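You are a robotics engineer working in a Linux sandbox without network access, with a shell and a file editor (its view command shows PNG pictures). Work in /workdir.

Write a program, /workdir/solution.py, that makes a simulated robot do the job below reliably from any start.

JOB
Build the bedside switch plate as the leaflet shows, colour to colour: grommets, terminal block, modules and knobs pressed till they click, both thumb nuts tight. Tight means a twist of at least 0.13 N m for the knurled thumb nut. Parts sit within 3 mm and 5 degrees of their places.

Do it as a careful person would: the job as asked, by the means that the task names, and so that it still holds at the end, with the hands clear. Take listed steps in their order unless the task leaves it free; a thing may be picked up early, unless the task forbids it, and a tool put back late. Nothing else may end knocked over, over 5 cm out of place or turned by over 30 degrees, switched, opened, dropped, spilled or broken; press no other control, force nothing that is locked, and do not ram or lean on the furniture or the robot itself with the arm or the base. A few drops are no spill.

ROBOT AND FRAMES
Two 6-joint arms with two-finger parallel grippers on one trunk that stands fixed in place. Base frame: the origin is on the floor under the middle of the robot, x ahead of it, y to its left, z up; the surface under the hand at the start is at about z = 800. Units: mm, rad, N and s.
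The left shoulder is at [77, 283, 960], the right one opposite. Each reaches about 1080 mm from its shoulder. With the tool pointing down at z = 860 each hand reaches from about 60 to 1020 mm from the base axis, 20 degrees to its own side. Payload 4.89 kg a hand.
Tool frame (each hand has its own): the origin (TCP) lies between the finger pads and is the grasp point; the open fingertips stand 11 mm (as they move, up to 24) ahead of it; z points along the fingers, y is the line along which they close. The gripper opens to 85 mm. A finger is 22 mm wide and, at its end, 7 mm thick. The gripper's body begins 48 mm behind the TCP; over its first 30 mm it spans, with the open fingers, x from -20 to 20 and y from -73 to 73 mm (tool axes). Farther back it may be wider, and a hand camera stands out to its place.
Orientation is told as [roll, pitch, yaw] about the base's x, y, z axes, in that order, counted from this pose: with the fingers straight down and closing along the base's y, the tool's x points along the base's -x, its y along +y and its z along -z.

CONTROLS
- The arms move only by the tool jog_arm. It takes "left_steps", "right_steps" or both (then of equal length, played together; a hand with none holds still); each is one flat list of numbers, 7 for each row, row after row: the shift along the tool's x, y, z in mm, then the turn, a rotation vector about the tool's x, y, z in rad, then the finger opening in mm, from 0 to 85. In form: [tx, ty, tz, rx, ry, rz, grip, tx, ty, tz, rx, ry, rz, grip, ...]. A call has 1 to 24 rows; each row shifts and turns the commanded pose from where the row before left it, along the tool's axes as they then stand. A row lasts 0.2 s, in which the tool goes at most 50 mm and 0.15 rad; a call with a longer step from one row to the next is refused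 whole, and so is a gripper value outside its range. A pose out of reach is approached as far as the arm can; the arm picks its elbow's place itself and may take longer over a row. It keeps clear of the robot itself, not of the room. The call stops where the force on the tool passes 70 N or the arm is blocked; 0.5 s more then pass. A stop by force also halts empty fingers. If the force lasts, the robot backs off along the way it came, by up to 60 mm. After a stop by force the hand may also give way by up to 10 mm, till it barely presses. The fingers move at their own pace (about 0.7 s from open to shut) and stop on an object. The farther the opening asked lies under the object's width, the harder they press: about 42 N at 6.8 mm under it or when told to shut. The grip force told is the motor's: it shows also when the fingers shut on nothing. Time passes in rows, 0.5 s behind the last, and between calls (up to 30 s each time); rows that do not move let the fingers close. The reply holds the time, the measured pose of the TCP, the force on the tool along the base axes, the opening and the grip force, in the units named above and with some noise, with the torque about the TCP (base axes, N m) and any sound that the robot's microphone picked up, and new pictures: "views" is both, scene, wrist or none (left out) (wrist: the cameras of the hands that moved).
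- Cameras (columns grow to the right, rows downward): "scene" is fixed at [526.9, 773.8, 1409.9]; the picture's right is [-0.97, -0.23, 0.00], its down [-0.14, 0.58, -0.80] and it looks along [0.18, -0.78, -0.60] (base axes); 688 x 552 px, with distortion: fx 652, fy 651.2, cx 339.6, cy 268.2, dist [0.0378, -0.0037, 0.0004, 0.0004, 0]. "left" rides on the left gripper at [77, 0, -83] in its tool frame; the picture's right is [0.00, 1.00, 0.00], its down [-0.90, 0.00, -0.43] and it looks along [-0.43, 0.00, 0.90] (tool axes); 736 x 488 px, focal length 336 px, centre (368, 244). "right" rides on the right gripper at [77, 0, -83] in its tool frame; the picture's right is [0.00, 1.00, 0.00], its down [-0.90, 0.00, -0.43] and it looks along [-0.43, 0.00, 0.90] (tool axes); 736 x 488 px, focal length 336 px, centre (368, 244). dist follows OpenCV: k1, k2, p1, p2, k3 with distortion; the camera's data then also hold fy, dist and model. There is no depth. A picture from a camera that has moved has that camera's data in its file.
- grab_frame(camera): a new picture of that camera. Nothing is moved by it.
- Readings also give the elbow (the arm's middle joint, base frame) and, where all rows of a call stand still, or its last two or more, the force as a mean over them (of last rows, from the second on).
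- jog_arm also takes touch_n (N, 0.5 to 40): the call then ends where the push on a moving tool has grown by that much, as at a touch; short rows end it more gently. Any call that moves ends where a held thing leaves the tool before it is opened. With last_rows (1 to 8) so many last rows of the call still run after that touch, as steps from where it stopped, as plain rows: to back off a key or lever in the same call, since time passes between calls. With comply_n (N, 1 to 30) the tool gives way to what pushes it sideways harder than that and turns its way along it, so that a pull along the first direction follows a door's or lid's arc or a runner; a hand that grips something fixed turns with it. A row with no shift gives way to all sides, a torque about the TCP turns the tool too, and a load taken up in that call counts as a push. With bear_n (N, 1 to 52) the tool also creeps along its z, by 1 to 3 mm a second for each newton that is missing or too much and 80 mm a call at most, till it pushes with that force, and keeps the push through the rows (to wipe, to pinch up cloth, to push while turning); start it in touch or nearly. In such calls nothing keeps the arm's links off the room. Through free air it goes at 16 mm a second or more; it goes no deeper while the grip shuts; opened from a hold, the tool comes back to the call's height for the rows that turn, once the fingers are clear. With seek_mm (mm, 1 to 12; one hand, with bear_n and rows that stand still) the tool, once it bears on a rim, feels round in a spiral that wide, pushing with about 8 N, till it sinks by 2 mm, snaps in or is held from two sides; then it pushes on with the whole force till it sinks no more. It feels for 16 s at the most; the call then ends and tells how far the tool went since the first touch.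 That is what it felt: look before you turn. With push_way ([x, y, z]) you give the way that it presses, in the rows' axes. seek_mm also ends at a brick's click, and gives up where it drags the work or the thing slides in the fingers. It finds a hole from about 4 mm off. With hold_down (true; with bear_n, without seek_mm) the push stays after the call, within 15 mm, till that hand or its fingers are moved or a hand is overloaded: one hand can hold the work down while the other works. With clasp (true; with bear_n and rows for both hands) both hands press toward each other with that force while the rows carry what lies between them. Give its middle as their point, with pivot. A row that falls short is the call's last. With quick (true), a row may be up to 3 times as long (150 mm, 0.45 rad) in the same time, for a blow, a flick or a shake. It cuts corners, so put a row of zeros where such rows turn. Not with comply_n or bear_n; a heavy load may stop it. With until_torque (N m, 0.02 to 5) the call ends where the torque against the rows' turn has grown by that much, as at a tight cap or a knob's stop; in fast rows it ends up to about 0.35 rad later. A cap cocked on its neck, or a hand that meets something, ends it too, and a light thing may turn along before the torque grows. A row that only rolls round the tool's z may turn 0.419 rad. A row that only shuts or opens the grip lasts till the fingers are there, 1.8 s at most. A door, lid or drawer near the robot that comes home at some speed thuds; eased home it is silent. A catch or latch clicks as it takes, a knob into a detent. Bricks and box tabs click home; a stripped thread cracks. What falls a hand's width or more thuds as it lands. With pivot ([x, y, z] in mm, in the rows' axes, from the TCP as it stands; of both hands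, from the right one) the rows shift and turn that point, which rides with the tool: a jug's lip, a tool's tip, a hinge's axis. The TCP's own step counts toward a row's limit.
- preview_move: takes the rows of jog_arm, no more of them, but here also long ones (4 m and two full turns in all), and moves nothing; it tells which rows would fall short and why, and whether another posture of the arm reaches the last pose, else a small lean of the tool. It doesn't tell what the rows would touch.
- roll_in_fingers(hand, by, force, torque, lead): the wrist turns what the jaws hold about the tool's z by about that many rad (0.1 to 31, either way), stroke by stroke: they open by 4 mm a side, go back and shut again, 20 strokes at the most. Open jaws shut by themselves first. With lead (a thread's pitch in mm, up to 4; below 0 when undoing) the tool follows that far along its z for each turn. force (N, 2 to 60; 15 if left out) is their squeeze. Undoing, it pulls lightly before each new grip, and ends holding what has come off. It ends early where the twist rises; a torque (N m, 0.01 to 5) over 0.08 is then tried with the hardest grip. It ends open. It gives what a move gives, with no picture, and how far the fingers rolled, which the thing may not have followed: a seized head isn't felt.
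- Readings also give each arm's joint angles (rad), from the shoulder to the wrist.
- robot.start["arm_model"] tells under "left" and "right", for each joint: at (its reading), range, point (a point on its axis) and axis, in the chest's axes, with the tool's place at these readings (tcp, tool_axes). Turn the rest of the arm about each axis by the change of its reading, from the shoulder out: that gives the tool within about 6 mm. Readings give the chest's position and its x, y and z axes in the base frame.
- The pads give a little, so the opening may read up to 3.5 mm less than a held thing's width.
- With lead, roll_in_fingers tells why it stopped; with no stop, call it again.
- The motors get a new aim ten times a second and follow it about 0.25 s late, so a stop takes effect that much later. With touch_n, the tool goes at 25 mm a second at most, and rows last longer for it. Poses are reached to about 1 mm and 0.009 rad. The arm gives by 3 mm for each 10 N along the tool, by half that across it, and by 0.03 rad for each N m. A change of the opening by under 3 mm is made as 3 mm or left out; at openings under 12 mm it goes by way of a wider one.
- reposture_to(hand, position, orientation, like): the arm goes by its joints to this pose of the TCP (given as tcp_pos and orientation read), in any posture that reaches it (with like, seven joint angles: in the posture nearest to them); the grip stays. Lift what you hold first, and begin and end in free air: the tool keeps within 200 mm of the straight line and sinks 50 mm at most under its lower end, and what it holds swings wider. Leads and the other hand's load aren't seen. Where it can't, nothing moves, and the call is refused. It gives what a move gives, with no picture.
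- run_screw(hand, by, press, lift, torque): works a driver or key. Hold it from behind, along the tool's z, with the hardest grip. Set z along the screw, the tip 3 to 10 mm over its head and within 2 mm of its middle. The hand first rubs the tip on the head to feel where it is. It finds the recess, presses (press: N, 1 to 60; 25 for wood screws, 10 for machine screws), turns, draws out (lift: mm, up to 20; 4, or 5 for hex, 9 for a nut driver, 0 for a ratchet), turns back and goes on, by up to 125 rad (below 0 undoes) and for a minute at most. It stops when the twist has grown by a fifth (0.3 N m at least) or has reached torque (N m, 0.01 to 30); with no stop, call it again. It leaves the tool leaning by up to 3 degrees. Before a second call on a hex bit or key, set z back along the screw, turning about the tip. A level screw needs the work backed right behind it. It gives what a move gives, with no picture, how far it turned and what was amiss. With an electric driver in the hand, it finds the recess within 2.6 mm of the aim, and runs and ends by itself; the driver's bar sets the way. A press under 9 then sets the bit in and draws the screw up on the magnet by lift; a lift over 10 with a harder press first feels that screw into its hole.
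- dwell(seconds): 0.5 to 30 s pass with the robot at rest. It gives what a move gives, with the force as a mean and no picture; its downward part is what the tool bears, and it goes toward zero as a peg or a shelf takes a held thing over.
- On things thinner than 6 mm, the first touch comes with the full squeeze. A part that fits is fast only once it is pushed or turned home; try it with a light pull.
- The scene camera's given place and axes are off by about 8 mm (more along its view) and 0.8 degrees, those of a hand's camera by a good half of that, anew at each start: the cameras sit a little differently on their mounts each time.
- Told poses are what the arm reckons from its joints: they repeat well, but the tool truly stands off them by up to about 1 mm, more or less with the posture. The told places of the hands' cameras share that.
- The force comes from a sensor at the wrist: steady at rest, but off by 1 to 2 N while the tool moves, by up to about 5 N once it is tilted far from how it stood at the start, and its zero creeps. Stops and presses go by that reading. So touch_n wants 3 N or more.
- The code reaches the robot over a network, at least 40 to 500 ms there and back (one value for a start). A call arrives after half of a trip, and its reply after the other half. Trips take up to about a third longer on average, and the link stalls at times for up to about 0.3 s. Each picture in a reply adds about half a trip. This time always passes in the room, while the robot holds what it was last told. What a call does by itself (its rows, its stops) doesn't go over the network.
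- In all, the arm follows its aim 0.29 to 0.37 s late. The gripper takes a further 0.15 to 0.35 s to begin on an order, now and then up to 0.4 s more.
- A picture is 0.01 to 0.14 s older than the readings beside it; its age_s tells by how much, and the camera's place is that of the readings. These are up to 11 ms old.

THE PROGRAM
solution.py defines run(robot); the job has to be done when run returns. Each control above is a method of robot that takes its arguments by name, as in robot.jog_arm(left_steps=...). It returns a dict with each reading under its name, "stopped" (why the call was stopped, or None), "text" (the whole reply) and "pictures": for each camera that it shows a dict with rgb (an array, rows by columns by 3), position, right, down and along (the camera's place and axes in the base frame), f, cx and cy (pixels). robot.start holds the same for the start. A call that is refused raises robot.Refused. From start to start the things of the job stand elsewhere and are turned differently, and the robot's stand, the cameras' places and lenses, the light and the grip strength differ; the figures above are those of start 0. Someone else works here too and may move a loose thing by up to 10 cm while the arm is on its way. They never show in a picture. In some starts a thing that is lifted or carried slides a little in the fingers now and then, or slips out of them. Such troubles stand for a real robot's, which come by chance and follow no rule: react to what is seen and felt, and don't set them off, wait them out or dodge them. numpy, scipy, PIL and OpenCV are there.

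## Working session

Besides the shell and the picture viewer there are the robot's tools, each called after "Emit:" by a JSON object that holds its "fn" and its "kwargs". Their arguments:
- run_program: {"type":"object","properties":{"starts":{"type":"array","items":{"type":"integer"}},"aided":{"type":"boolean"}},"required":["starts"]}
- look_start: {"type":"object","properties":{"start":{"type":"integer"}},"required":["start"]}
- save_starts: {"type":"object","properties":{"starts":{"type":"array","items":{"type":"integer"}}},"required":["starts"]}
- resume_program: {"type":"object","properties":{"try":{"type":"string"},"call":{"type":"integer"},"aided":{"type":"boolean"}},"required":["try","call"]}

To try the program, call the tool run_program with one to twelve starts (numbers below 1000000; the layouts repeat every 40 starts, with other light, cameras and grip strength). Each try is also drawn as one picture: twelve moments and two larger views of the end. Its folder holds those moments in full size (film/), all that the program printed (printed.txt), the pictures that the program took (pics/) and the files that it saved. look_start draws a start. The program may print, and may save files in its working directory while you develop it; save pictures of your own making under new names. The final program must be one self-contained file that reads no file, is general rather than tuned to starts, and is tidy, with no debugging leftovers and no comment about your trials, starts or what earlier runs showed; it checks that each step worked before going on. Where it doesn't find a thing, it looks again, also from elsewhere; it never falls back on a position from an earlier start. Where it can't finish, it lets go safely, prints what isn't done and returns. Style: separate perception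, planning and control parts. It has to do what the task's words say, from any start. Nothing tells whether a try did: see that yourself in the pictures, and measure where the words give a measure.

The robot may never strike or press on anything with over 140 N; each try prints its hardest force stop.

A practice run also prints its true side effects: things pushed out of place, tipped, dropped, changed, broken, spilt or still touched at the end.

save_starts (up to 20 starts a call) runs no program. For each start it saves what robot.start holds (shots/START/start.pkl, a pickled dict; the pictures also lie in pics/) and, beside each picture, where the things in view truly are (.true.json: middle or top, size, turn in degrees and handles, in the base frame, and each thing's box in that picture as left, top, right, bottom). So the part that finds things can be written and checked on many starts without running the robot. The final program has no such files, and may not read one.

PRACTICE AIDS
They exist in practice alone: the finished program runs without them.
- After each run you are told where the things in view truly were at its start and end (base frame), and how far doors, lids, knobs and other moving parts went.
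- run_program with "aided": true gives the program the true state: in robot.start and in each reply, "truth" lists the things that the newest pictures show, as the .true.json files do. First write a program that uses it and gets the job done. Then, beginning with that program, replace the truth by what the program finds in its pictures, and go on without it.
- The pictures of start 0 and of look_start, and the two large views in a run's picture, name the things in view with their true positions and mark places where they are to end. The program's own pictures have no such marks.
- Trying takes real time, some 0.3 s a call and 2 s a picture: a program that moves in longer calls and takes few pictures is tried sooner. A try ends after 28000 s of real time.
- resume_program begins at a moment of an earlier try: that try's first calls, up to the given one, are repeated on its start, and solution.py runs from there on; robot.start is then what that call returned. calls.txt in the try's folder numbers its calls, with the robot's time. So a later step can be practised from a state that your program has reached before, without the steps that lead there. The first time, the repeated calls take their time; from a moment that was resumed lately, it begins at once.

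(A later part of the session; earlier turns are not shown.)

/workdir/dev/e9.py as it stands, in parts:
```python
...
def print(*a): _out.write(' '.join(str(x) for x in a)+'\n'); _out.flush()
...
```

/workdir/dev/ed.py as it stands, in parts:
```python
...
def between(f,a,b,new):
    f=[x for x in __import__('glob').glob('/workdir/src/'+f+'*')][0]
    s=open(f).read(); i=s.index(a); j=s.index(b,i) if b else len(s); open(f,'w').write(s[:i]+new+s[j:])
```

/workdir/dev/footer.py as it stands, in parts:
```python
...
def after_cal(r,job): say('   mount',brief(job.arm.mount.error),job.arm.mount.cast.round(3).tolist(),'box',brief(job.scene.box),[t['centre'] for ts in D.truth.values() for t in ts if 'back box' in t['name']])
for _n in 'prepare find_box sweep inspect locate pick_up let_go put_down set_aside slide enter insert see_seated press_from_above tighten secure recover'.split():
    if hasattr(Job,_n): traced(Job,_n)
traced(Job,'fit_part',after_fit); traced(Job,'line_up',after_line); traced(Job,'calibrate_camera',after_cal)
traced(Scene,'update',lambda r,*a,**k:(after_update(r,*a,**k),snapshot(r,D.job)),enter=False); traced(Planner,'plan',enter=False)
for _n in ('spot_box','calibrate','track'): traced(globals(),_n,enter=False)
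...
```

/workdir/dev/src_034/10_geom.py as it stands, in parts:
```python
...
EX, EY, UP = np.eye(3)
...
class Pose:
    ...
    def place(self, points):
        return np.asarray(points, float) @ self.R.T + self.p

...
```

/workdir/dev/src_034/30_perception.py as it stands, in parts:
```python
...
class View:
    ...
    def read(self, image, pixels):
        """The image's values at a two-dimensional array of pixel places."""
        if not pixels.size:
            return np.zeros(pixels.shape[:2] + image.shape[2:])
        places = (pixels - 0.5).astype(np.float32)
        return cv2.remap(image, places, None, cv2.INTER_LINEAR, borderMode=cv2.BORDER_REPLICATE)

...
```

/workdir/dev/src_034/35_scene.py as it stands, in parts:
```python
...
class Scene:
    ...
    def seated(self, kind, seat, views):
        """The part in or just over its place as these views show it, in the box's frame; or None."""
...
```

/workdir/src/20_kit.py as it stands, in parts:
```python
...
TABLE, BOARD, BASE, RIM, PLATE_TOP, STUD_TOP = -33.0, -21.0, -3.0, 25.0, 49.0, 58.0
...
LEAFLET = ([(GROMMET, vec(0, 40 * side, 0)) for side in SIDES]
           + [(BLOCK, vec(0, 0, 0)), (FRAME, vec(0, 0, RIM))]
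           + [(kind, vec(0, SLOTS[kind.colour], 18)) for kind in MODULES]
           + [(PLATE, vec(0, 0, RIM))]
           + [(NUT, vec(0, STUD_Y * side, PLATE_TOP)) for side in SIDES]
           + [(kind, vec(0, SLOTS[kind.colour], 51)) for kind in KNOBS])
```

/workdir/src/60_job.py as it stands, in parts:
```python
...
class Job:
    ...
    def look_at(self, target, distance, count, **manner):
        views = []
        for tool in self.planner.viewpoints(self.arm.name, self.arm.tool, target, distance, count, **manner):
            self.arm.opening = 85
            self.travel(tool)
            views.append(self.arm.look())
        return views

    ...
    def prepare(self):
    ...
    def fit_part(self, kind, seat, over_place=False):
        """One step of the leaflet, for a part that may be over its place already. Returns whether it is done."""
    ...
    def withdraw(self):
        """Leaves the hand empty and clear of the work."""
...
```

View /workdir/pics/m.png

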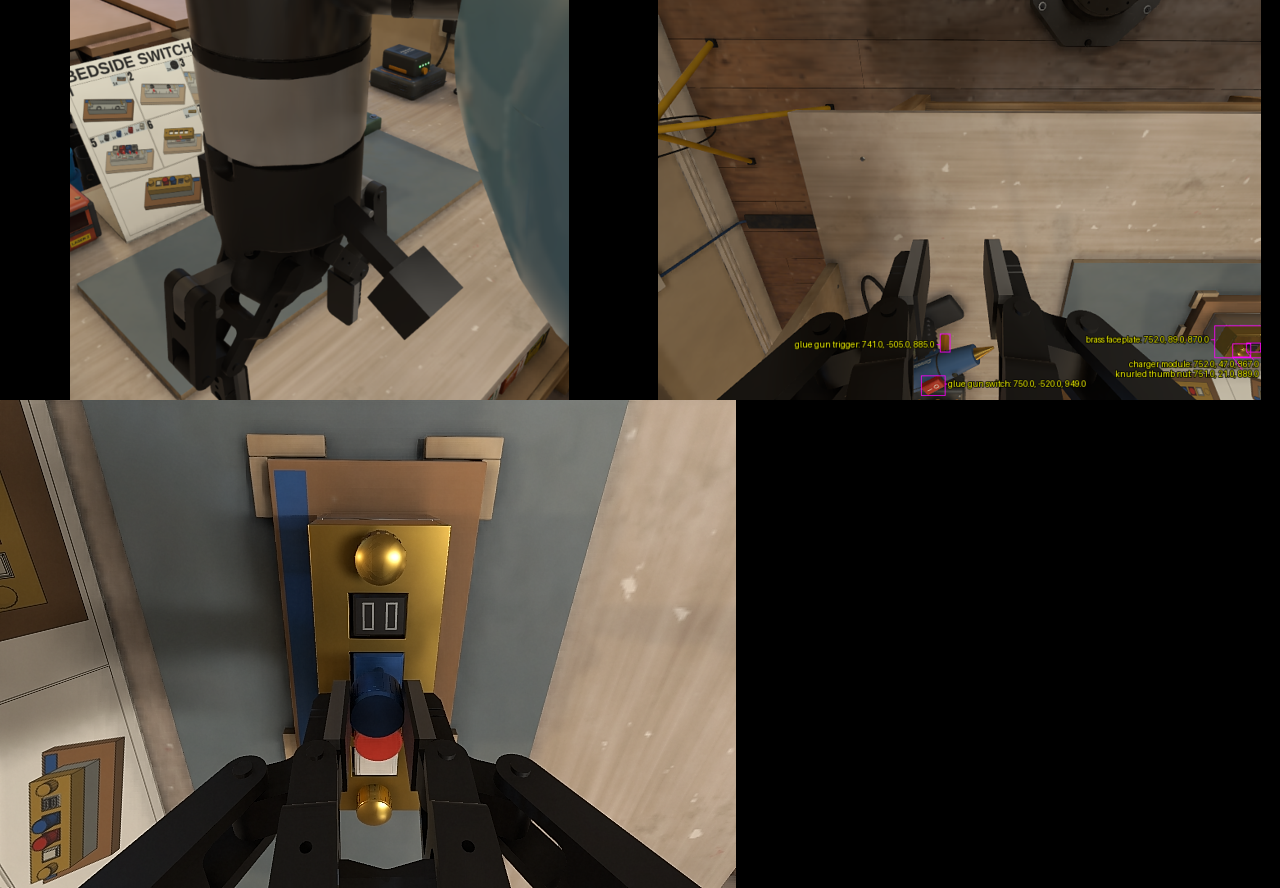

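```bash
cd /workdir && cp -r src dev/src_042 && grep -n "def " src/35_scene.py && sed -n '/def seated/,/^$/p' src/35_scene.py && sed -n '/def fixed/,/^$/p;/def solids/,/^$/p;/def holder/,/^$/p' src/35_scene.py; cat dev/seated.py | head -40
```

```text
3:def support(shape, pose, views, others):
10:def spot_box(view):
27:def calibrate(mount, views, guess):
45:def track(shape, expected, tight, loose, views, others):
53:def in_hand(shape, expected, view, others):
63:    def __init__(self, view, evidence, centre, radius, cell):
72:    def cells(self, points):
76:    def silhouettes(self, hulls):
84:    def cover(self, hulls, places):
93:def attitudes(kind):
108:    def headings(up):
119:    def __init__(self, kind, pose, score=0.0, edges=0.0, fill=0.0):
123:    def middle(self):
127:    def sure(self):
130:    def solids(self):
133:    def bounds(self):
138:def darkness(view, pose):
145:def best_of(sightings):
149:def evidence(views, colour, explained):
158:    def __init__(self, scene, kind, views, explained):
164:    def density(self, images, points):
174:    def likely_places(self):
184:    def best_views(self, place):
190:    def scan(self, place, views):
221:    def mark_agreement(self, pose, views):
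238:    def judged(self, pose, views, bonus):
254:    def refined(self, pose, views):
266:    def readings(self, place, guesses=()):
289:    def __init__(self, box):
294:    def built(self, without=None):
298:    def fixture(self):
301:    def fixed(self):
304:    def holder(self, kind, views, hiding):
317:    def seated(self, kind, seat, views):
324:        def in_place(sighting):
341:    def nearest(self, kind, place):
345:    def solids(self):
348:    def settled(self, kind, pose):
355:    def over_box(self, point, margin=0):
358:    def coloured(self, colour, strictly=False):
370:    def missing(self):
377:    def survey(self, views):
386:    def update(self, views, doubted=None, on_box=None):
410:    def readings_on_box(self, kind, views):
    def seated(self, kind, seat, views):
        """The part in or just over its place as these views show it, in the box's frame; or None."""
        shape = kind.shape
        box = self.holder(kind, views, shape.solids.at(self.box @ Pose(None, seat)).grown(2))
        self.survey(views)
        finder = Finder(self, kind, views, Solids())

    def solids(self):
        return self.kind.shape.solids.at(self.pose)

    def fixed(self):
        return self.fixture() + self.built()

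    def holder(self, kind, views, hiding):
        """Follows the box, which may have slid, in these views; returns the frame of this kind's seats."""
        box, _ = track(BACK_BOX, self.box, belief((1, 1, 0.3), (0.002, 0.002, 0.006)),
                       belief((8, 8, 2), (0.01, 0.01, 0.03)), views, self.built() + hiding)
        level = Pose(axes_from(self.box.z, box.R[:, 0]), (*box.p[:2], self.box.p[2]))
        self.box, self.board = level, level @ self.box.inverse() @ self.board
        if not kind.host:
            return box
        seat = Pose(None, dict(self.fitted)[kind.host])
        others = BACK_BOX.solids.at(box) + self.built(kind.host) + hiding
        host = fit(kind.host.shape, box @ seat, belief((1, 1, 0.2), (0.001, 0.001, 0.01)), views, others, (4, 3, 2))
        return host @ seat.inverse()

    def solids(self):
        return self.fixed() + joined(sighting.solids() for sighting in self.loose)

exec(open('/workdir/dev/lib.py').read())
run,a,b,idx=sys.argv[1],int(sys.argv[2]),int(sys.argv[3]),int(sys.argv[4])
sc,V=run_views(run,a,b)
kind,seat=LEAFLET[idx]
print([v.i for v in V], sc.box.p, len(sc.fitted))
t0=time.time(); s=sc.seated(kind,seat,V); print(time.time()-t0, sc.box.p, None if s is None else (s.pose.p,s.edges,s.fill))
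print([(t['name'],t['centre']) for t in V[-1].truth if 'back box' in t['name'] or NAMES[kind.name] in t['name']])
```

```bash
cd /workdir && sed -n 286,416p src/35_scene.py; sed -n '/def viewpoints/,/return/p' src/40_planning.py
```

```text
    CELL = 3.0

    def __init__(self, box):
        self.box, self.board = box, box
        self.fitted, self.loose = [], []
        self.ground = None

    def built(self, without=None):
        return joined(kind.shape.solids.at(self.box @ Pose(None, seat))
                      for kind, seat in self.fitted if kind is not without)

    def fixture(self):
        return BACK_BOX.solids.at(self.box) + (WORK_BOARD.solids + CLEATS + TABLE_TOP).at(self.board)

    def fixed(self):
        return self.fixture() + self.built()

    def holder(self, kind, views, hiding):
        """Follows the box, which may have slid, in these views; returns the frame of this kind's seats."""
        box, _ = track(BACK_BOX, self.box, belief((1, 1, 0.3), (0.002, 0.002, 0.006)),
                       belief((8, 8, 2), (0.01, 0.01, 0.03)), views, self.built() + hiding)
        level = Pose(axes_from(self.box.z, box.R[:, 0]), (*box.p[:2], self.box.p[2]))
        self.box, self.board = level, level @ self.box.inverse() @ self.board
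        if not kind.host:
            return box
        seat = Pose(None, dict(self.fitted)[kind.host])
        others = BACK_BOX.solids.at(box) + self.built(kind.host) + hiding
        host = fit(kind.host.shape, box @ seat, belief((1, 1, 0.2), (0.001, 0.001, 0.01)), views, others, (4, 3, 2))
        return host @ seat.inverse()

    def seated(self, kind, seat, views):
        """The part in or just over its place as these views show it, in the box's frame; or None."""
        shape = kind.shape
        box = self.holder(kind, views, shape.solids.at(self.box @ Pose(None, seat)).grown(2))
        self.survey(views)
        finder = Finder(self, kind, views, Solids())

        def in_place(sighting):
            pose = box.inverse() @ sighting.pose
            x, y, z = pose.p - seat
            return math.hypot(x, y) < 2.8 and -2 < z < kind.entry + 2 and kind.alike(pose.R, np.eye(3)) < 0.25

        weight = belief((1, 1, 2), (0.03, 0.03, 0.02))
        found = finder.readings(box.place(seat + shape.middle + UP * kind.rest))
        for height in np.arange(0, kind.entry + 1, 3):
            pose = fit(shape, box @ Pose(None, seat + UP * height), weight, views, finder.others)
            found.append(finder.judged(pose, views, 0))
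        best = max(filter(in_place, found), key=lambda sighting: sighting.edges, default=None)
        if not best or best.edges < (0.55 if kind.long else 0.45 if kind.clicks else 0.35) or best.fill < 0.4:
            return None
        if any(other.edges > best.edges + 0.1 and other.score > best.score for other in found):
            return None
        return Sighting(kind, box.inverse() @ best.pose, best.score, best.edges, best.fill)

    def nearest(self, kind, place):
        found = [sighting for sighting in self.loose if sighting.kind is kind]
        return min(found, key=lambda sighting: norm(sighting.middle - place), default=None)

    def solids(self):
        return self.fixed() + joined(sighting.solids() for sighting in self.loose)

    def settled(self, kind, pose):
        """The nearest pose in which a part rests flat on the ground under it."""
        R = turn_onto(pose.R @ kind.nearest_face(pose.R[2]), UP) @ pose.R
        middle = pose.place(kind.shape.middle)
        middle[2] = self.fixed().top(middle[None])[0] - ((kind.corners - kind.shape.middle) @ R[2]).min()
        return Pose(R, middle - R @ kind.shape.middle)

    def over_box(self, point, margin=0):
        return (np.abs(self.box.local(point)[:2]) < BACK_BOX.high[:2] + margin).all()

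    def coloured(self, colour, strictly=False):
        """The known things that have this colour and, unless strictly, those that may show it in places."""
        own = {"blue": STRIPE, "white": STEEL + CLEATS, "black": STEEL, "brass": BACK_BOX.solids + CLEATS}
        solids = Solids() if strictly else own.get(colour, Solids()).at(self.box)
        things = [(kind, self.box @ Pose(None, seat)) for kind, seat in self.fitted]
        for kind, pose in things + [(sighting.kind, sighting.pose) for sighting in self.loose]:
            in_places = ((kind.long and colour == "black") or (kind is FRAME and colour != "brass")
                         or (kind is BLOCK and colour == "brass"))
            if colour == kind.colour or (in_places and not strictly):
                solids += kind.shape.solids.at(pose)
        return solids

    def missing(self):
        """The kinds of which a part is neither fitted nor seen, the large ones first."""
        kinds = [kind for kind, _ in LEAFLET]
        for kind in [kind for kind, _ in self.fitted] + [sighting.kind for sighting in self.loose]:
            kinds.remove(kind)
        return sorted(kinds, key=lambda kind: -kind.shape.radius)

    def survey(self, views):
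        """Maps the ground on which parts may lie, and sorts the views' colours."""
        grid = np.meshgrid(np.arange(-400, 156, self.CELL), np.arange(-500, 480, self.CELL), [0])
        self.ground = self.board.place(np.stack(grid, -1)[:, :, 0])
        self.ground[..., 2] = self.fixed().top(self.ground)
        for view in views:
            if view.colours is None:
                view.sort_colours(BACK_BOX.solids.at(self.box).grown(3) + CLEATS.at(self.board))

    def update(self, views, doubted=None, on_box=None):
        """Checks the loose parts that these views show, and looks in them for the missing ones.

        One of the kind on_box is looked for in and on the box as well.
        """
        self.survey(views)
        for sighting in list(self.loose):
            self.loose.remove(sighting)
            kind = sighting.kind
            finder = Finder(self, kind, views, self.coloured(kind.colour, self.over_box(sighting.middle, 15)))
            showing = finder.best_views(sighting.middle)
            if sighting is doubted:
                sighting = best_of(finder.readings(sighting.middle, [sighting.pose]))
            elif len(showing) > 1:
                sighting = finder.refined(sighting.pose, showing)
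            if sighting and sighting.sure:
                self.loose.append(sighting)
        for kind in self.missing():
            finder = Finder(self, kind, views, self.coloured(kind.colour))
            found = [sighting for place in finder.likely_places()[:5] for sighting in finder.readings(place)]
            best = best_of(found + (self.readings_on_box(kind, views) if kind is on_box else []))
            if best and best.sure:
                self.loose.append(best)

    def readings_on_box(self, kind, views):
        finder = Finder(self, kind, views, self.coloured(kind.colour, strictly=True))
        if kind.long:
            places = self.box.place(list(itertools.product([0], (-70, 0, 70), (12, 31, 50))))
        else:
            places = [place for place in finder.likely_places() if self.over_box(place)][:5]
        return [sighting for place in places for sighting in finder.readings(place)]
    def viewpoints(self, arm, now, target, distance, count, slant=0.6, apart=0.75, axis=None):
        """Tool poses that show the target from different sides, along the axis if one is given."""
        kinematics, obstacles, fixed = self.kinematics[arm], self.obstacles(arm), self.scene.fixed()
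        tools = [Pose(R, target - R @ CAMERA.place(UP * distance)) for R in LOOKING_AXES]
        sights = -LOOKING_AXES @ CAMERA.z
        rolls = vec(*map(kinematics.roll, tools))
        costs = 0.3 * np.arccos(-LOOKING_AXES[:, 2, 2]) + 3 * np.maximum(np.arccos(sights[:, 2]) - slant, 0)
        if axis is not None:
            costs -= 2 * np.abs(sights @ axis)
        around = target + 6 * vec(EX, -EX, EY, -EY, UP)
        chosen = []
        for _ in range(count):
            for index in np.argsort(costs + 0.07 * np.abs(rolls - kinematics.roll(now))):
                tool = tools[index]
                if fixed.hide(around, tool.place(CAMERA.p)).sum() < 2 and self.free(arm, [tool], [85], obstacles, 12):
                    break
            else:
                break
            now = tool
            chosen.append(tool)
            unlike = np.arccos(np.clip(sights @ sights[index], -1, 1)) + 0.15 * np.abs(rolls - rolls[index])
            costs = costs + 2 * np.maximum(apart - unlike, 0)
        return chosen
```

```bash
cd /workdir && python3 - <<'E'
exec(open('/workdir/dev/ed.py').read())
between('60','    def fasten_again(self):','    def withdraw(self):','''    def go_over(self, views=()):
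        """Presses home again the uncovered parts that click in, except those that the views show to be home.

        Returns whether all are.
        """
        steps = self.scene.fitted
        for step in itertools.takewhile(lambda step: step[0].clicks, reversed(steps)):
            kind, seat = step
            self.scene.fitted = [other for other in steps if other is not step]
            sighting = self.scene.seated(kind, seat, views) if views else None
            home = sighting and sighting.pose.p[2] < seat[2] + 2.5
            if not home and not self.fit_part(kind, seat, over_place=True):
                return False
            self.scene.fitted = steps
        return True

    def fasten_again(self):
        """Goes over the work as long as parts are heard to pop out. Returns whether all hold."""
        for _ in range(4):
            pops = sum(arm.pops for arm in self.arms.values())
            if pops == self.pops_seen_to:
                return True
            self.pops_seen_to = pops
            if not self.scene.fitted[-1][0].clicks:
                print("A covered part was heard to come loose.")
            if not self.go_over():
                break
        return False

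    def build(self):
        self.prepare()
        for step in LEAFLET:
            if not self.fit_part(*step):
                return
            self.scene.fitted.append(step)
            if not self.fasten_again():
                return
        self.go_over(self.look_at(self.scene.box.place(UP * STUD_TOP), 170, 2))

''')
E
sed -i "s/press_from_above tighten secure recover'/press_from_above tighten secure recover go_over'/; s/traced(Planner,'plan',enter=False)/traced(Planner,'plan',enter=False); traced(Scene,'seated',enter=False)/" dev/footer.py; sed -n '/def go_over/,$p' src/60_job.py | head -50; bash dev/build.sh
```

```text
    def go_over(self, views=()):
        """Presses home again the uncovered parts that click in, except those that the views show to be home.

        Returns whether all are.
        """
        steps = self.scene.fitted
        for step in itertools.takewhile(lambda step: step[0].clicks, reversed(steps)):
            kind, seat = step
            self.scene.fitted = [other for other in steps if other is not step]
            sighting = self.scene.seated(kind, seat, views) if views else None
            home = sighting and sighting.pose.p[2] < seat[2] + 2.5
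            if not home and not self.fit_part(kind, seat, over_place=True):
                return False
            self.scene.fitted = steps
        return True

    def fasten_again(self):
        """Goes over the work as long as parts are heard to pop out. Returns whether all hold."""
        for _ in range(4):
            pops = sum(arm.pops for arm in self.arms.values())
            if pops == self.pops_seen_to:
                return True
            self.pops_seen_to = pops
            if not self.scene.fitted[-1][0].clicks:
                print("A covered part was heard to come loose.")
            if not self.go_over():
                break
        return False

    def build(self):
        self.prepare()
        for step in LEAFLET:
            if not self.fit_part(*step):
                return
            self.scene.fitted.append(step)
            if not self.fasten_again():
                return
        self.go_over(self.look_at(self.scene.box.place(UP * STUD_TOP), 170, 2))

    def withdraw(self):
        """Leaves the hand empty and clear of the work."""
        try:
            if self.arm.held_width:
                self.recover()
            self.park()
        except (Trouble, self.refusal) as trouble:
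            print("The hand is not back in its park:", trouble)

    def run(self):
        try:
2248 solution.py
```

Emit:
{"fn": "run_program", "kwargs": {"starts": [13034,14035,15038,16039,17006,18007,19009,20015]}}

```text
start 13034: the program ran to its end; ended at 1394 s after 635 calls; force stops 0; side effects: none; picture: runs/043_start13034/film.png
truly, at the start (base frame, mm): grey grid frame middle [780.0, 215.0, 816.0], turned -90.0 degrees; brass faceplate middle [875.0, 215.0, 824.0], turned -90.0 degrees; rubber cable grommet middle [714.0, 33.0, 820.0], turned 179.0 degrees; rubber cable grommet middle [713.0, 102.0, 820.0], turned -135.0 degrees; earth terminal block middle [710.0, 255.0, 819.0], turned -90.0 degrees; rocker switch module middle [907.0, -258.0, 824.0], turned 0.0 degrees; red dimmer module middle [898.0, 0.0, 824.0], turned -58.0 degrees; blue dimmer module middle [931.0, -338.0, 824.0], turned -4.0 degrees; charger module middle [891.0, -69.0, 824.0], turned -45.0 degrees; knurled thumb nut middle [698.0, -83.0, 819.0], turned 169.0 degrees; red dimmer knob middle [697.0, -190.0, 820.0], turned -100.0 degrees; knurled thumb nut middle [637.0, -250.0, 807.0], turned -176.0 degrees; blue dimmer knob middle [732.0, -363.0, 820.0], turned -11.0 degrees; glue gun switch middle [800.0, -620.0, 949.0], turned to -8.0 degrees (shut -8.0, open 8.0); glue gun trigger middle [791.0, -605.0, 885.0], slid to -0.0 (shut 0.0, open 12.0); glue gun middle [786.0, -596.0, 873.0], turned -150.0 degrees
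truly, at the end (base frame, mm): brass faceplate middle [800.0, -8.0, 870.0], turned -90.0 degrees; rocker switch module middle [801.0, 34.0, 867.0], turned 90.0 degrees; red dimmer module middle [801.0, 6.0, 873.0], turned -89.0 degrees; blue dimmer module middle [801.0, -22.0, 873.0], turned -90.0 degrees; charger module middle [801.0, -50.0, 867.0], turned -89.0 degrees; knurled thumb nut middle [800.0, 59.0, 889.0], turned 88.0 degrees; red dimmer knob middle [801.0, 6.0, 892.0], turned 167.0 degrees; knurled thumb nut middle [800.0, -77.0, 889.0], turned 126.0 degrees; blue dimmer knob middle [801.0, -22.0, 892.0], turned 76.0 degrees
truly, parts that move: glue gun switch turns from -8 (shut) to 8 (open) degrees: -8 at the start, -8 to -8 on the way, -8 at the end; glue gun trigger slides from 0 (shut) to 12 (open) mm: -0 at the start, -0 to -0 on the way, -0 at the end; arbor press ram slides from 0 (shut) to 40 (open) mm: -0 at the start, -0 to -0 on the way, -0 at the end; drill driver chuck turns from 0 (shut) to 360 (open) degrees: -0 at the start, -0 to -0 on the way, -0 at the end; drill driver battery release button slides from 0 (shut) to 4 (open) mm: -0 at the start, -0 to -0 on the way, -0 at the end; fluted dowel slides from 0 (shut) to 25 (open) mm: 0 at the start, 0 to 0 on the way, 0 at the end
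The switch plate is built.
t 1394 calls 636 3:the part slipped from the fingers; 5:the part is no longer where it was

start 14035: the program ran to its end; ended at 1337 s after 605 calls; force stops 0; side effects: none; picture: runs/043_start14035/film.png
truly, at the start (base frame, mm): grey grid frame middle [780.0, 265.0, 816.0], turned -90.0 degrees; brass faceplate middle [875.0, 265.0, 824.0], turned -90.0 degrees; rubber cable grommet middle [727.0, 250.0, 820.0], turned -76.0 degrees; rubber cable grommet middle [725.0, 324.0, 820.0], turned 64.0 degrees; earth terminal block middle [701.0, 119.0, 819.0], turned -51.0 degrees; rocker switch module middle [928.0, -173.0, 824.0], turned -117.0 degrees; red dimmer module middle [777.0, -114.0, 824.0], turned 46.0 degrees; blue dimmer module middle [901.0, -306.0, 824.0], turned 130.0 degrees; charger module middle [911.0, 62.0, 824.0], turned -43.0 degrees; knurled thumb nut middle [853.0, -283.0, 819.0], turned 172.0 degrees; red dimmer knob middle [738.0, -293.0, 820.0], turned -130.0 degrees; knurled thumb nut middle [782.0, -301.0, 819.0], turned 149.0 degrees; blue dimmer knob middle [626.0, -169.0, 808.0], turned -59.0 degrees
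truly, at the end (base frame, mm): brass faceplate middle [800.0, 40.0, 870.0], turned -90.0 degrees; rocker switch module middle [800.0, 82.0, 867.0], turned -91.0 degrees; red dimmer module middle [800.0, 54.0, 873.0], turned 90.0 degrees; blue dimmer module middle [800.0, 26.0, 873.0], turned 91.0 degrees; charger module middle [800.0, -2.0, 867.0], turned -91.0 degrees; knurled thumb nut middle [801.0, 108.0, 889.0], turned -115.0 degrees; red dimmer knob middle [800.0, 54.0, 892.0], turned 141.0 degrees; knurled thumb nut middle [800.0, -28.0, 889.0], turned 48.0 degrees; blue dimmer knob middle [800.0, 26.0, 892.0], turned 19.0 degrees
truly, parts that move: drill driver chuck turns from 0 (shut) to 360 (open) degrees: -0 at the start, -0 to -0 on the way, -0 at the end; drill driver battery release button slides from 0 (shut) to 4 (open) mm: -0 at the start, -0 to -0 on the way, -0 at the end; arbor press ram slides from 0 (shut) to 40 (open) mm: -0 at the start, -0 to -0 on the way, -0 at the end; fluted dowel slides from 0 (shut) to 25 (open) mm: 0 at the start, 0 to 0 on the way, 0 at the end; glue gun switch turns from -8 (shut) to 8 (open) degrees: -8 at the start, -8 to -8 on the way, -8 at the end; glue gun trigger slides from 0 (shut) to 12 (open) mm: -0 at the start, -0 to -0 on the way, -0 at the end; laser level switch turns from -8 (shut) to 8 (open) degrees: -8 at the start, -8 to -8 on the way, -8 at the end
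The switch plate is built.
t 1337 calls 606

start 15038: the program ran to its end; ended at 2041 s after 773 calls; force stops 0; side effects: none; picture: runs/043_start15038/film.png
truly, at the start (base frame, mm): grey grid frame middle [830.0, 265.0, 816.0], turned -90.0 degrees; brass faceplate middle [934.0, 253.0, 824.0], turned -63.0 degrees; rubber cable grommet middle [760.0, 195.0, 820.0], turned -90.0 degrees; rubber cable grommet middle [757.0, 262.0, 820.0], turned 146.0 degrees; earth terminal block middle [757.0, 28.0, 819.0], turned -99.0 degrees; rocker switch module middle [872.0, -224.0, 824.0], turned 35.0 degrees; red dimmer module middle [840.0, -125.0, 834.0], turned -90.0 degrees; blue dimmer module middle [979.0, -246.0, 824.0], turned -54.0 degrees; charger module middle [973.0, 19.0, 824.0], turned 34.0 degrees; knurled thumb nut middle [955.0, -294.0, 819.0], turned 116.0 degrees; red dimmer knob middle [797.0, -180.0, 820.0], turned 159.0 degrees; knurled thumb nut middle [766.0, -295.0, 819.0], turned 112.0 degrees; blue dimmer knob middle [749.0, -246.0, 820.0], turned 118.0 degrees; drill driver chuck middle [937.0, 460.0, 1007.0], turned to -0.0 degrees (shut 0.0, open 360.0); mounted steel back box middle [850.0, 40.0, 851.0], turned -90.0 degrees; switch kit board middle [860.0, 40.0, 810.0], turned -90.0 degrees
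truly, at the end (base frame, mm): brass faceplate middle [851.0, 41.0, 870.0], turned -90.0 degrees; rocker switch module middle [852.0, 82.0, 867.0], turned 89.0 degrees; red dimmer module middle [852.0, 54.0, 873.0], turned -90.0 degrees; blue dimmer module middle [852.0, 26.0, 873.0], turned -91.0 degrees; charger module middle [852.0, -2.0, 867.0], turned 89.0 degrees; knurled thumb nut middle [851.0, -28.0, 889.0], turned 21.0 degrees; red dimmer knob middle [852.0, 54.0, 892.0], turned 134.0 degrees; knurled thumb nut middle [851.0, 108.0, 889.0], turned 35.0 degrees; blue dimmer knob middle [852.0, 26.0, 892.0], turned 24.0 degrees
truly, parts that move: drill driver chuck turns from 0 (shut) to 360 (open) degrees: -0 at the start, -0 to -0 on the way, -0 at the end; drill driver trigger slides from 0 (shut) to 8 (open) mm: -0 at the start, -0 to -0 on the way, -0 at the end; drill driver battery release button slides from 0 (shut) to 4 (open) mm: -0 at the start, -0 to -0 on the way, -0 at the end; arbor press ram slides from 0 (shut) to 40 (open) mm: -0 at the start, -0 to -0 on the way, -0 at the end; fluted dowel slides from 0 (shut) to 25 (open) mm: 0 at the start, 0 to 0 on the way, 0 at the end; laser level switch turns from -8 (shut) to 8 (open) degrees: -8 at the start, -8 to -8 on the way, -8 at the end; arbor press lever turns from 0 (shut) to 100 (open) degrees: -0 at the start, -0 to -0 on the way, -0 at the end; drill driver direction switch slides from 0 (shut) to 8 (open) mm: 0 at the start, 0 to 0 on the way, 0 at the end
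The switch plate is built.
t 2041 calls 774 1:the part slipped from the fingers; 1:the grommet is out of reach; 1:the grommet is out of reach; 2:the part slipped from the fingers

start 16039: the program ran to its end; ended at 1511 s after 639 calls; force stops 0; side effects: none; picture: runs/043_start16039/film.png
truly, at the start (base frame, mm): grey grid frame middle [780.0, 365.0, 816.0], turned -90.0 degrees; brass faceplate middle [875.0, 365.0, 824.0], turned -90.0 degrees; rubber cable grommet middle [704.0, 140.0, 820.0], turned 33.0 degrees; rubber cable grommet middle [726.0, 305.0, 820.0], turned -118.0 degrees; earth terminal block middle [705.0, 191.0, 819.0], turned 116.0 degrees; rocker switch module middle [912.0, -104.0, 824.0], turned 175.0 degrees; red dimmer module middle [902.0, 48.0, 824.0], turned 127.0 degrees; blue dimmer module middle [857.0, -168.0, 824.0], turned 121.0 degrees; charger module middle [782.0, -10.0, 824.0], turned -156.0 degrees; knurled thumb nut middle [681.0, 19.0, 819.0], turned -143.0 degrees; red dimmer knob middle [651.0, -101.0, 808.0], turned -155.0 degrees; knurled thumb nut middle [679.0, -141.0, 819.0], turned -36.0 degrees; blue dimmer knob middle [721.0, -112.0, 820.0], turned -43.0 degrees; glue gun switch middle [800.0, -470.0, 949.0], turned to -8.0 degrees (shut -8.0, open 8.0); glue gun trigger middle [791.0, -455.0, 885.0], slid to -0.0 (shut 0.0, open 12.0); glue gun middle [786.0, -446.0, 873.0], turned -150.0 degrees
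truly, at the end (base frame, mm): brass faceplate middle [802.0, 140.0, 870.0], turned -91.0 degrees; rocker switch module middle [802.0, 182.0, 867.0], turned 89.0 degrees; red dimmer module middle [801.0, 154.0, 873.0], turned 89.0 degrees; blue dimmer module middle [801.0, 126.0, 873.0], turned 90.0 degrees; charger module middle [801.0, 98.0, 867.0], turned 89.0 degrees; knurled thumb nut middle [801.0, 208.0, 889.0], turned 148.0 degrees; red dimmer knob middle [801.0, 154.0, 892.0], turned 124.0 degrees; knurled thumb nut middle [801.0, 72.0, 889.0], turned -112.0 degrees; blue dimmer knob middle [801.0, 126.0, 892.0], turned -107.0 degrees
truly, parts that move: glue gun switch turns from -8 (shut) to 8 (open) degrees: -8 at the start, -8 to -8 on the way, -8 at the end; glue gun trigger slides from 0 (shut) to 12 (open) mm: -0 at the start, -0 to -0 on the way, -0 at the end; drill driver chuck turns from 0 (shut) to 360 (open) degrees: -0 at the start, -0 to -0 on the way, -0 at the end; laser level switch turns from -8 (shut) to 8 (open) degrees: -8 at the start, -8 to -8 on the way, -8 at the end; drill driver battery release button slides from 0 (shut) to 4 (open) mm: -0 at the start, -0 to -0 on the way, -0 at the end; arbor press ram slides from 0 (shut) to 40 (open) mm: -0 at the start, -0 to -0 on the way, -0 at the end; fluted dowel slides from 0 (shut) to 25 (open) mm: 0 at the start, 0 to 0 on the way, 0 at the end
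The switch plate is built.
t 1511 calls 640

start 17006: the program ran to its end; ended at 1724 s after 700 calls; force stops 0; side effects: none; picture: runs/043_start17006/film.png
truly, at the start (base frame, mm): grey grid frame middle [780.0, 315.0, 816.0], turned -90.0 degrees; brass faceplate middle [894.0, 341.0, 824.0], turned 87.0 degrees; rubber cable grommet middle [710.0, 245.0, 820.0], turned -90.0 degrees; rubber cable grommet middle [726.0, 280.0, 820.0], turned -172.0 degrees; earth terminal block middle [736.0, 358.0, 819.0], turned 93.0 degrees; rocker switch module middle [935.0, -215.0, 824.0], turned 153.0 degrees; red dimmer module middle [903.0, 40.0, 824.0], turned 179.0 degrees; blue dimmer module middle [929.0, -157.0, 824.0], turned -156.0 degrees; charger module middle [909.0, -80.0, 824.0], turned 140.0 degrees; knurled thumb nut middle [880.0, -233.0, 819.0], turned -125.0 degrees; red dimmer knob middle [771.0, -87.0, 820.0], turned -79.0 degrees; knurled thumb nut middle [783.0, -264.0, 819.0], turned 52.0 degrees; blue dimmer knob middle [639.0, -96.0, 808.0], turned 44.0 degrees; drill driver chuck middle [887.0, 510.0, 1007.0], turned to -0.0 degrees (shut 0.0, open 360.0); mounted steel back box middle [800.0, 90.0, 851.0], turned -90.0 degrees; switch kit board middle [810.0, 90.0, 810.0], turned -90.0 degrees
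truly, at the end (base frame, mm): brass faceplate middle [800.0, 89.0, 870.0], turned 90.0 degrees; rocker switch module middle [801.0, 131.0, 867.0], turned 91.0 degrees; red dimmer module middle [801.0, 103.0, 873.0], turned -89.0 degrees; blue dimmer module middle [801.0, 75.0, 873.0], turned -89.0 degrees; charger module middle [801.0, 47.0, 867.0], turned 90.0 degrees; knurled thumb nut middle [800.0, 157.0, 889.0], turned 147.0 degrees; red dimmer knob middle [801.0, 103.0, 892.0], turned 0.0 degrees; knurled thumb nut middle [800.0, 21.0, 889.0], turned 124.0 degrees; blue dimmer knob middle [801.0, 75.0, 892.0], turned 103.0 degrees
truly, parts that move: drill driver chuck turns from 0 (shut) to 360 (open) degrees: -0 at the start, -0 to -0 on the way, -0 at the end; drill driver battery release button slides from 0 (shut) to 4 (open) mm: -0 at the start, -0 to -0 on the way, -0 at the end; arbor press ram slides from 0 (shut) to 40 (open) mm: -0 at the start, -0 to -0 on the way, -0 at the end; fluted dowel slides from 0 (shut) to 25 (open) mm: 0 at the start, 0 to 0 on the way, 0 at the end; glue gun switch turns from -8 (shut) to 8 (open) degrees: -8 at the start, -8 to -8 on the way, -8 at the end; glue gun trigger slides from 0 (shut) to 12 (open) mm: -0 at the start, -0 to -0 on the way, -0 at the end
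The switch plate is built.
t 1724 calls 701 0:the part is no longer where it was

start 18007: the program ran to its end; ended at 1387 s after 599 calls; force stops 0; side effects: none; picture: runs/043_start18007/film.png
truly, at the start (base frame, mm): grey grid frame middle [787.0, 186.0, 816.0], turned 99.0 degrees; brass faceplate middle [875.0, 215.0, 824.0], turned -90.0 degrees; rubber cable grommet middle [723.0, -77.0, 820.0], turned 95.0 degrees; rubber cable grommet middle [701.0, 135.0, 820.0], turned 177.0 degrees; earth terminal block middle [710.0, 255.0, 819.0], turned -90.0 degrees; rocker switch module middle [824.0, -367.0, 824.0], turned -164.0 degrees; red dimmer module middle [922.0, -147.0, 824.0], turned 42.0 degrees; blue dimmer module middle [936.0, -281.0, 824.0], turned 157.0 degrees; charger module middle [901.0, -9.0, 824.0], turned 94.0 degrees; knurled thumb nut middle [903.0, -230.0, 819.0], turned 93.0 degrees; red dimmer knob middle [718.0, -339.0, 820.0], turned 21.0 degrees; knurled thumb nut middle [745.0, -217.0, 819.0], turned 154.0 degrees; blue dimmer knob middle [671.0, -203.0, 820.0], turned -30.0 degrees; mounted steel back box middle [800.0, -10.0, 851.0], turned -90.0 degrees; glue gun switch middle [800.0, -620.0, 949.0], turned to -8.0 degrees (shut -8.0, open 8.0); glue gun trigger middle [791.0, -605.0, 885.0], slid to -0.0 (shut 0.0, open 12.0)
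truly, at the end (base frame, mm): brass faceplate middle [802.0, -10.0, 870.0], turned -90.0 degrees; rocker switch module middle [801.0, 32.0, 867.0], turned 90.0 degrees; red dimmer module middle [801.0, 4.0, 873.0], turned 90.0 degrees; blue dimmer module middle [801.0, -24.0, 873.0], turned 90.0 degrees; charger module middle [801.0, -52.0, 867.0], turned 90.0 degrees; knurled thumb nut middle [801.0, -77.0, 889.0], turned 165.0 degrees; red dimmer knob middle [801.0, 4.0, 892.0], turned -63.0 degrees; knurled thumb nut middle [801.0, 59.0, 889.0], turned -141.0 degrees; blue dimmer knob middle [801.0, -24.0, 892.0], turned -118.0 degrees
truly, parts that move: glue gun switch turns from -8 (shut) to 8 (open) degrees: -8 at the start, -8 to -8 on the way, -8 at the end; glue gun trigger slides from 0 (shut) to 12 (open) mm: -0 at the start, -0 to -0 on the way, -0 at the end; drill driver chuck turns from 0 (shut) to 360 (open) degrees: -0 at the start, -0 to -0 on the way, -0 at the end; drill driver trigger slides from 0 (shut) to 8 (open) mm: -0 at the start, -0 to -0 on the way, -0 at the end; drill driver direction switch slides from 0 (shut) to 8 (open) mm: 0 at the start, 0 to 0 on the way, 0 at the end; arbor press ram slides from 0 (shut) to 40 (open) mm: -0 at the start, -0 to -0 on the way, -0 at the end; fluted dowel slides from 0 (shut) to 25 (open) mm: 0 at the start, 0 to 0 on the way, 0 at the end; drill driver battery release button slides from 0 (shut) to 4 (open) mm: -0 at the start, -0 to -0 on the way, -0 at the end
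The switch plate is built.
t 1387 calls 600

start 19009: the program ran to its end; ended at 1802 s after 774 calls; force stops 0; side effects: none; picture: runs/043_start19009/film.png
truly, at the start (base frame, mm): grey grid frame middle [830.0, 365.0, 816.0], turned -90.0 degrees; brass faceplate middle [925.0, 365.0, 824.0], turned -90.0 degrees; rubber cable grommet middle [767.0, 272.0, 820.0], turned 6.0 degrees; rubber cable grommet middle [768.0, 316.0, 820.0], turned 37.0 degrees; earth terminal block middle [782.0, 396.0, 819.0], turned 103.0 degrees; rocker switch module middle [962.0, -108.0, 824.0], turned -134.0 degrees; red dimmer module middle [976.0, 100.0, 824.0], turned -94.0 degrees; blue dimmer module middle [903.0, -210.0, 824.0], turned 92.0 degrees; charger module middle [974.0, 142.0, 824.0], turned -100.0 degrees; knurled thumb nut middle [792.0, -12.0, 819.0], turned 25.0 degrees; red dimmer knob middle [751.0, -187.0, 820.0], turned 86.0 degrees; knurled thumb nut middle [810.0, -247.0, 807.0], turned 44.0 degrees; blue dimmer knob middle [777.0, -135.0, 820.0], turned 12.0 degrees; mounted steel back box middle [850.0, 140.0, 851.0], turned -90.0 degrees
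truly, at the end (base frame, mm): brass faceplate middle [851.0, 140.0, 870.0], turned -91.0 degrees; rocker switch module middle [850.0, 182.0, 867.0], turned 90.0 degrees; red dimmer module middle [850.0, 154.0, 873.0], turned -90.0 degrees; blue dimmer module middle [850.0, 126.0, 873.0], turned 90.0 degrees; charger module middle [850.0, 98.0, 867.0], turned -90.0 degrees; knurled thumb nut middle [851.0, 208.0, 889.0], turned -58.0 degrees; red dimmer knob middle [850.0, 154.0, 892.0], turned 28.0 degrees; knurled thumb nut middle [850.0, 72.0, 889.0], turned 106.0 degrees; blue dimmer knob middle [850.0, 126.0, 892.0], turned -52.0 degrees
truly, parts that move: drill driver chuck turns from 0 (shut) to 360 (open) degrees: -0 at the start, -0 to -0 on the way, -0 at the end; drill driver battery release button slides from 0 (shut) to 4 (open) mm: -0 at the start, -0 to -0 on the way, -0 at the end; arbor press ram slides from 0 (shut) to 40 (open) mm: -0 at the start, -0 to -0 on the way, -0 at the end; fluted dowel slides from 0 (shut) to 25 (open) mm: 0 at the start, 0 to 0 on the way, 0 at the end; glue gun switch turns from -8 (shut) to 8 (open) degrees: -8 at the start, -8 to -8 on the way, -8 at the end; glue gun trigger slides from 0 (shut) to 12 (open) mm: -0 at the start, -0 to -0 on the way, -0 at the end; laser level switch turns from -8 (shut) to 8 (open) degrees: -8 at the start, -8 to -8 on the way, -8 at the end
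The switch plate is built.
t 1802 calls 775 3:the part is no longer where it was

start 20015: the program ran to its end; ended at 1696 s after 744 calls; force stops 0; side effects: none; picture: runs/043_start20015/film.png
truly, at the start (base frame, mm): grey grid frame middle [880.0, 315.0, 816.0], turned -90.0 degrees; brass faceplate middle [1013.0, 120.0, 824.0], turned 96.0 degrees; rubber cable grommet middle [810.0, 245.0, 820.0], turned -90.0 degrees; rubber cable grommet middle [810.0, 295.0, 820.0], turned -90.0 degrees; earth terminal block middle [810.0, 355.0, 819.0], turned -90.0 degrees; rocker switch module middle [1021.0, -241.0, 824.0], turned 120.0 degrees; red dimmer module middle [865.0, -43.0, 824.0], turned -71.0 degrees; blue dimmer module middle [955.0, -258.0, 824.0], turned 128.0 degrees; charger module middle [1013.0, -67.0, 824.0], turned 19.0 degrees; knurled thumb nut middle [802.0, 6.0, 819.0], turned 3.0 degrees; red dimmer knob middle [728.0, -99.0, 808.0], turned 2.0 degrees; knurled thumb nut middle [755.0, -175.0, 807.0], turned 58.0 degrees; blue dimmer knob middle [864.0, -285.0, 811.0], turned -156.0 degrees
truly, at the end (base frame, mm): brass faceplate middle [900.0, 91.0, 870.0], turned -91.0 degrees; rocker switch module middle [901.0, 133.0, 867.0], turned 89.0 degrees; red dimmer module middle [901.0, 105.0, 873.0], turned -91.0 degrees; blue dimmer module middle [901.0, 77.0, 873.0], turned 89.0 degrees; charger module middle [900.0, 49.0, 867.0], turned -91.0 degrees; knurled thumb nut middle [901.0, 159.0, 889.0], turned -81.0 degrees; red dimmer knob middle [901.0, 105.0, 892.0], turned -64.0 degrees; knurled thumb nut middle [900.0, 23.0, 889.0], turned -139.0 degrees; blue dimmer knob middle [901.0, 77.0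, 892.0], turned -150.0 degrees
truly, parts that move: drill driver chuck turns from 0 (shut) to 360 (open) degrees: -0 at the start, -0 to -0 on the way, -0 at the end; drill driver battery release button slides from 0 (shut) to 4 (open) mm: -0 at the start, -0 to -0 on the way, -0 at the end; arbor press ram slides from 0 (shut) to 40 (open) mm: -0 at the start, -0 to -0 on the way, -0 at the end; fluted dowel slides from 0 (shut) to 25 (open) mm: 0 at the start, 0 to 0 on the way, 0 at the end; glue gun switch turns from -8 (shut) to 8 (open) degrees: -8 at the start, -8 to -8 on the way, -8 at the end; glue gun trigger slides from 0 (shut) to 12 (open) mm: -0 at the start, -0 to -0 on the way, -0 at the end
The switch plate is built.
t 1696 calls 745 12:the part slipped from the fingers
```

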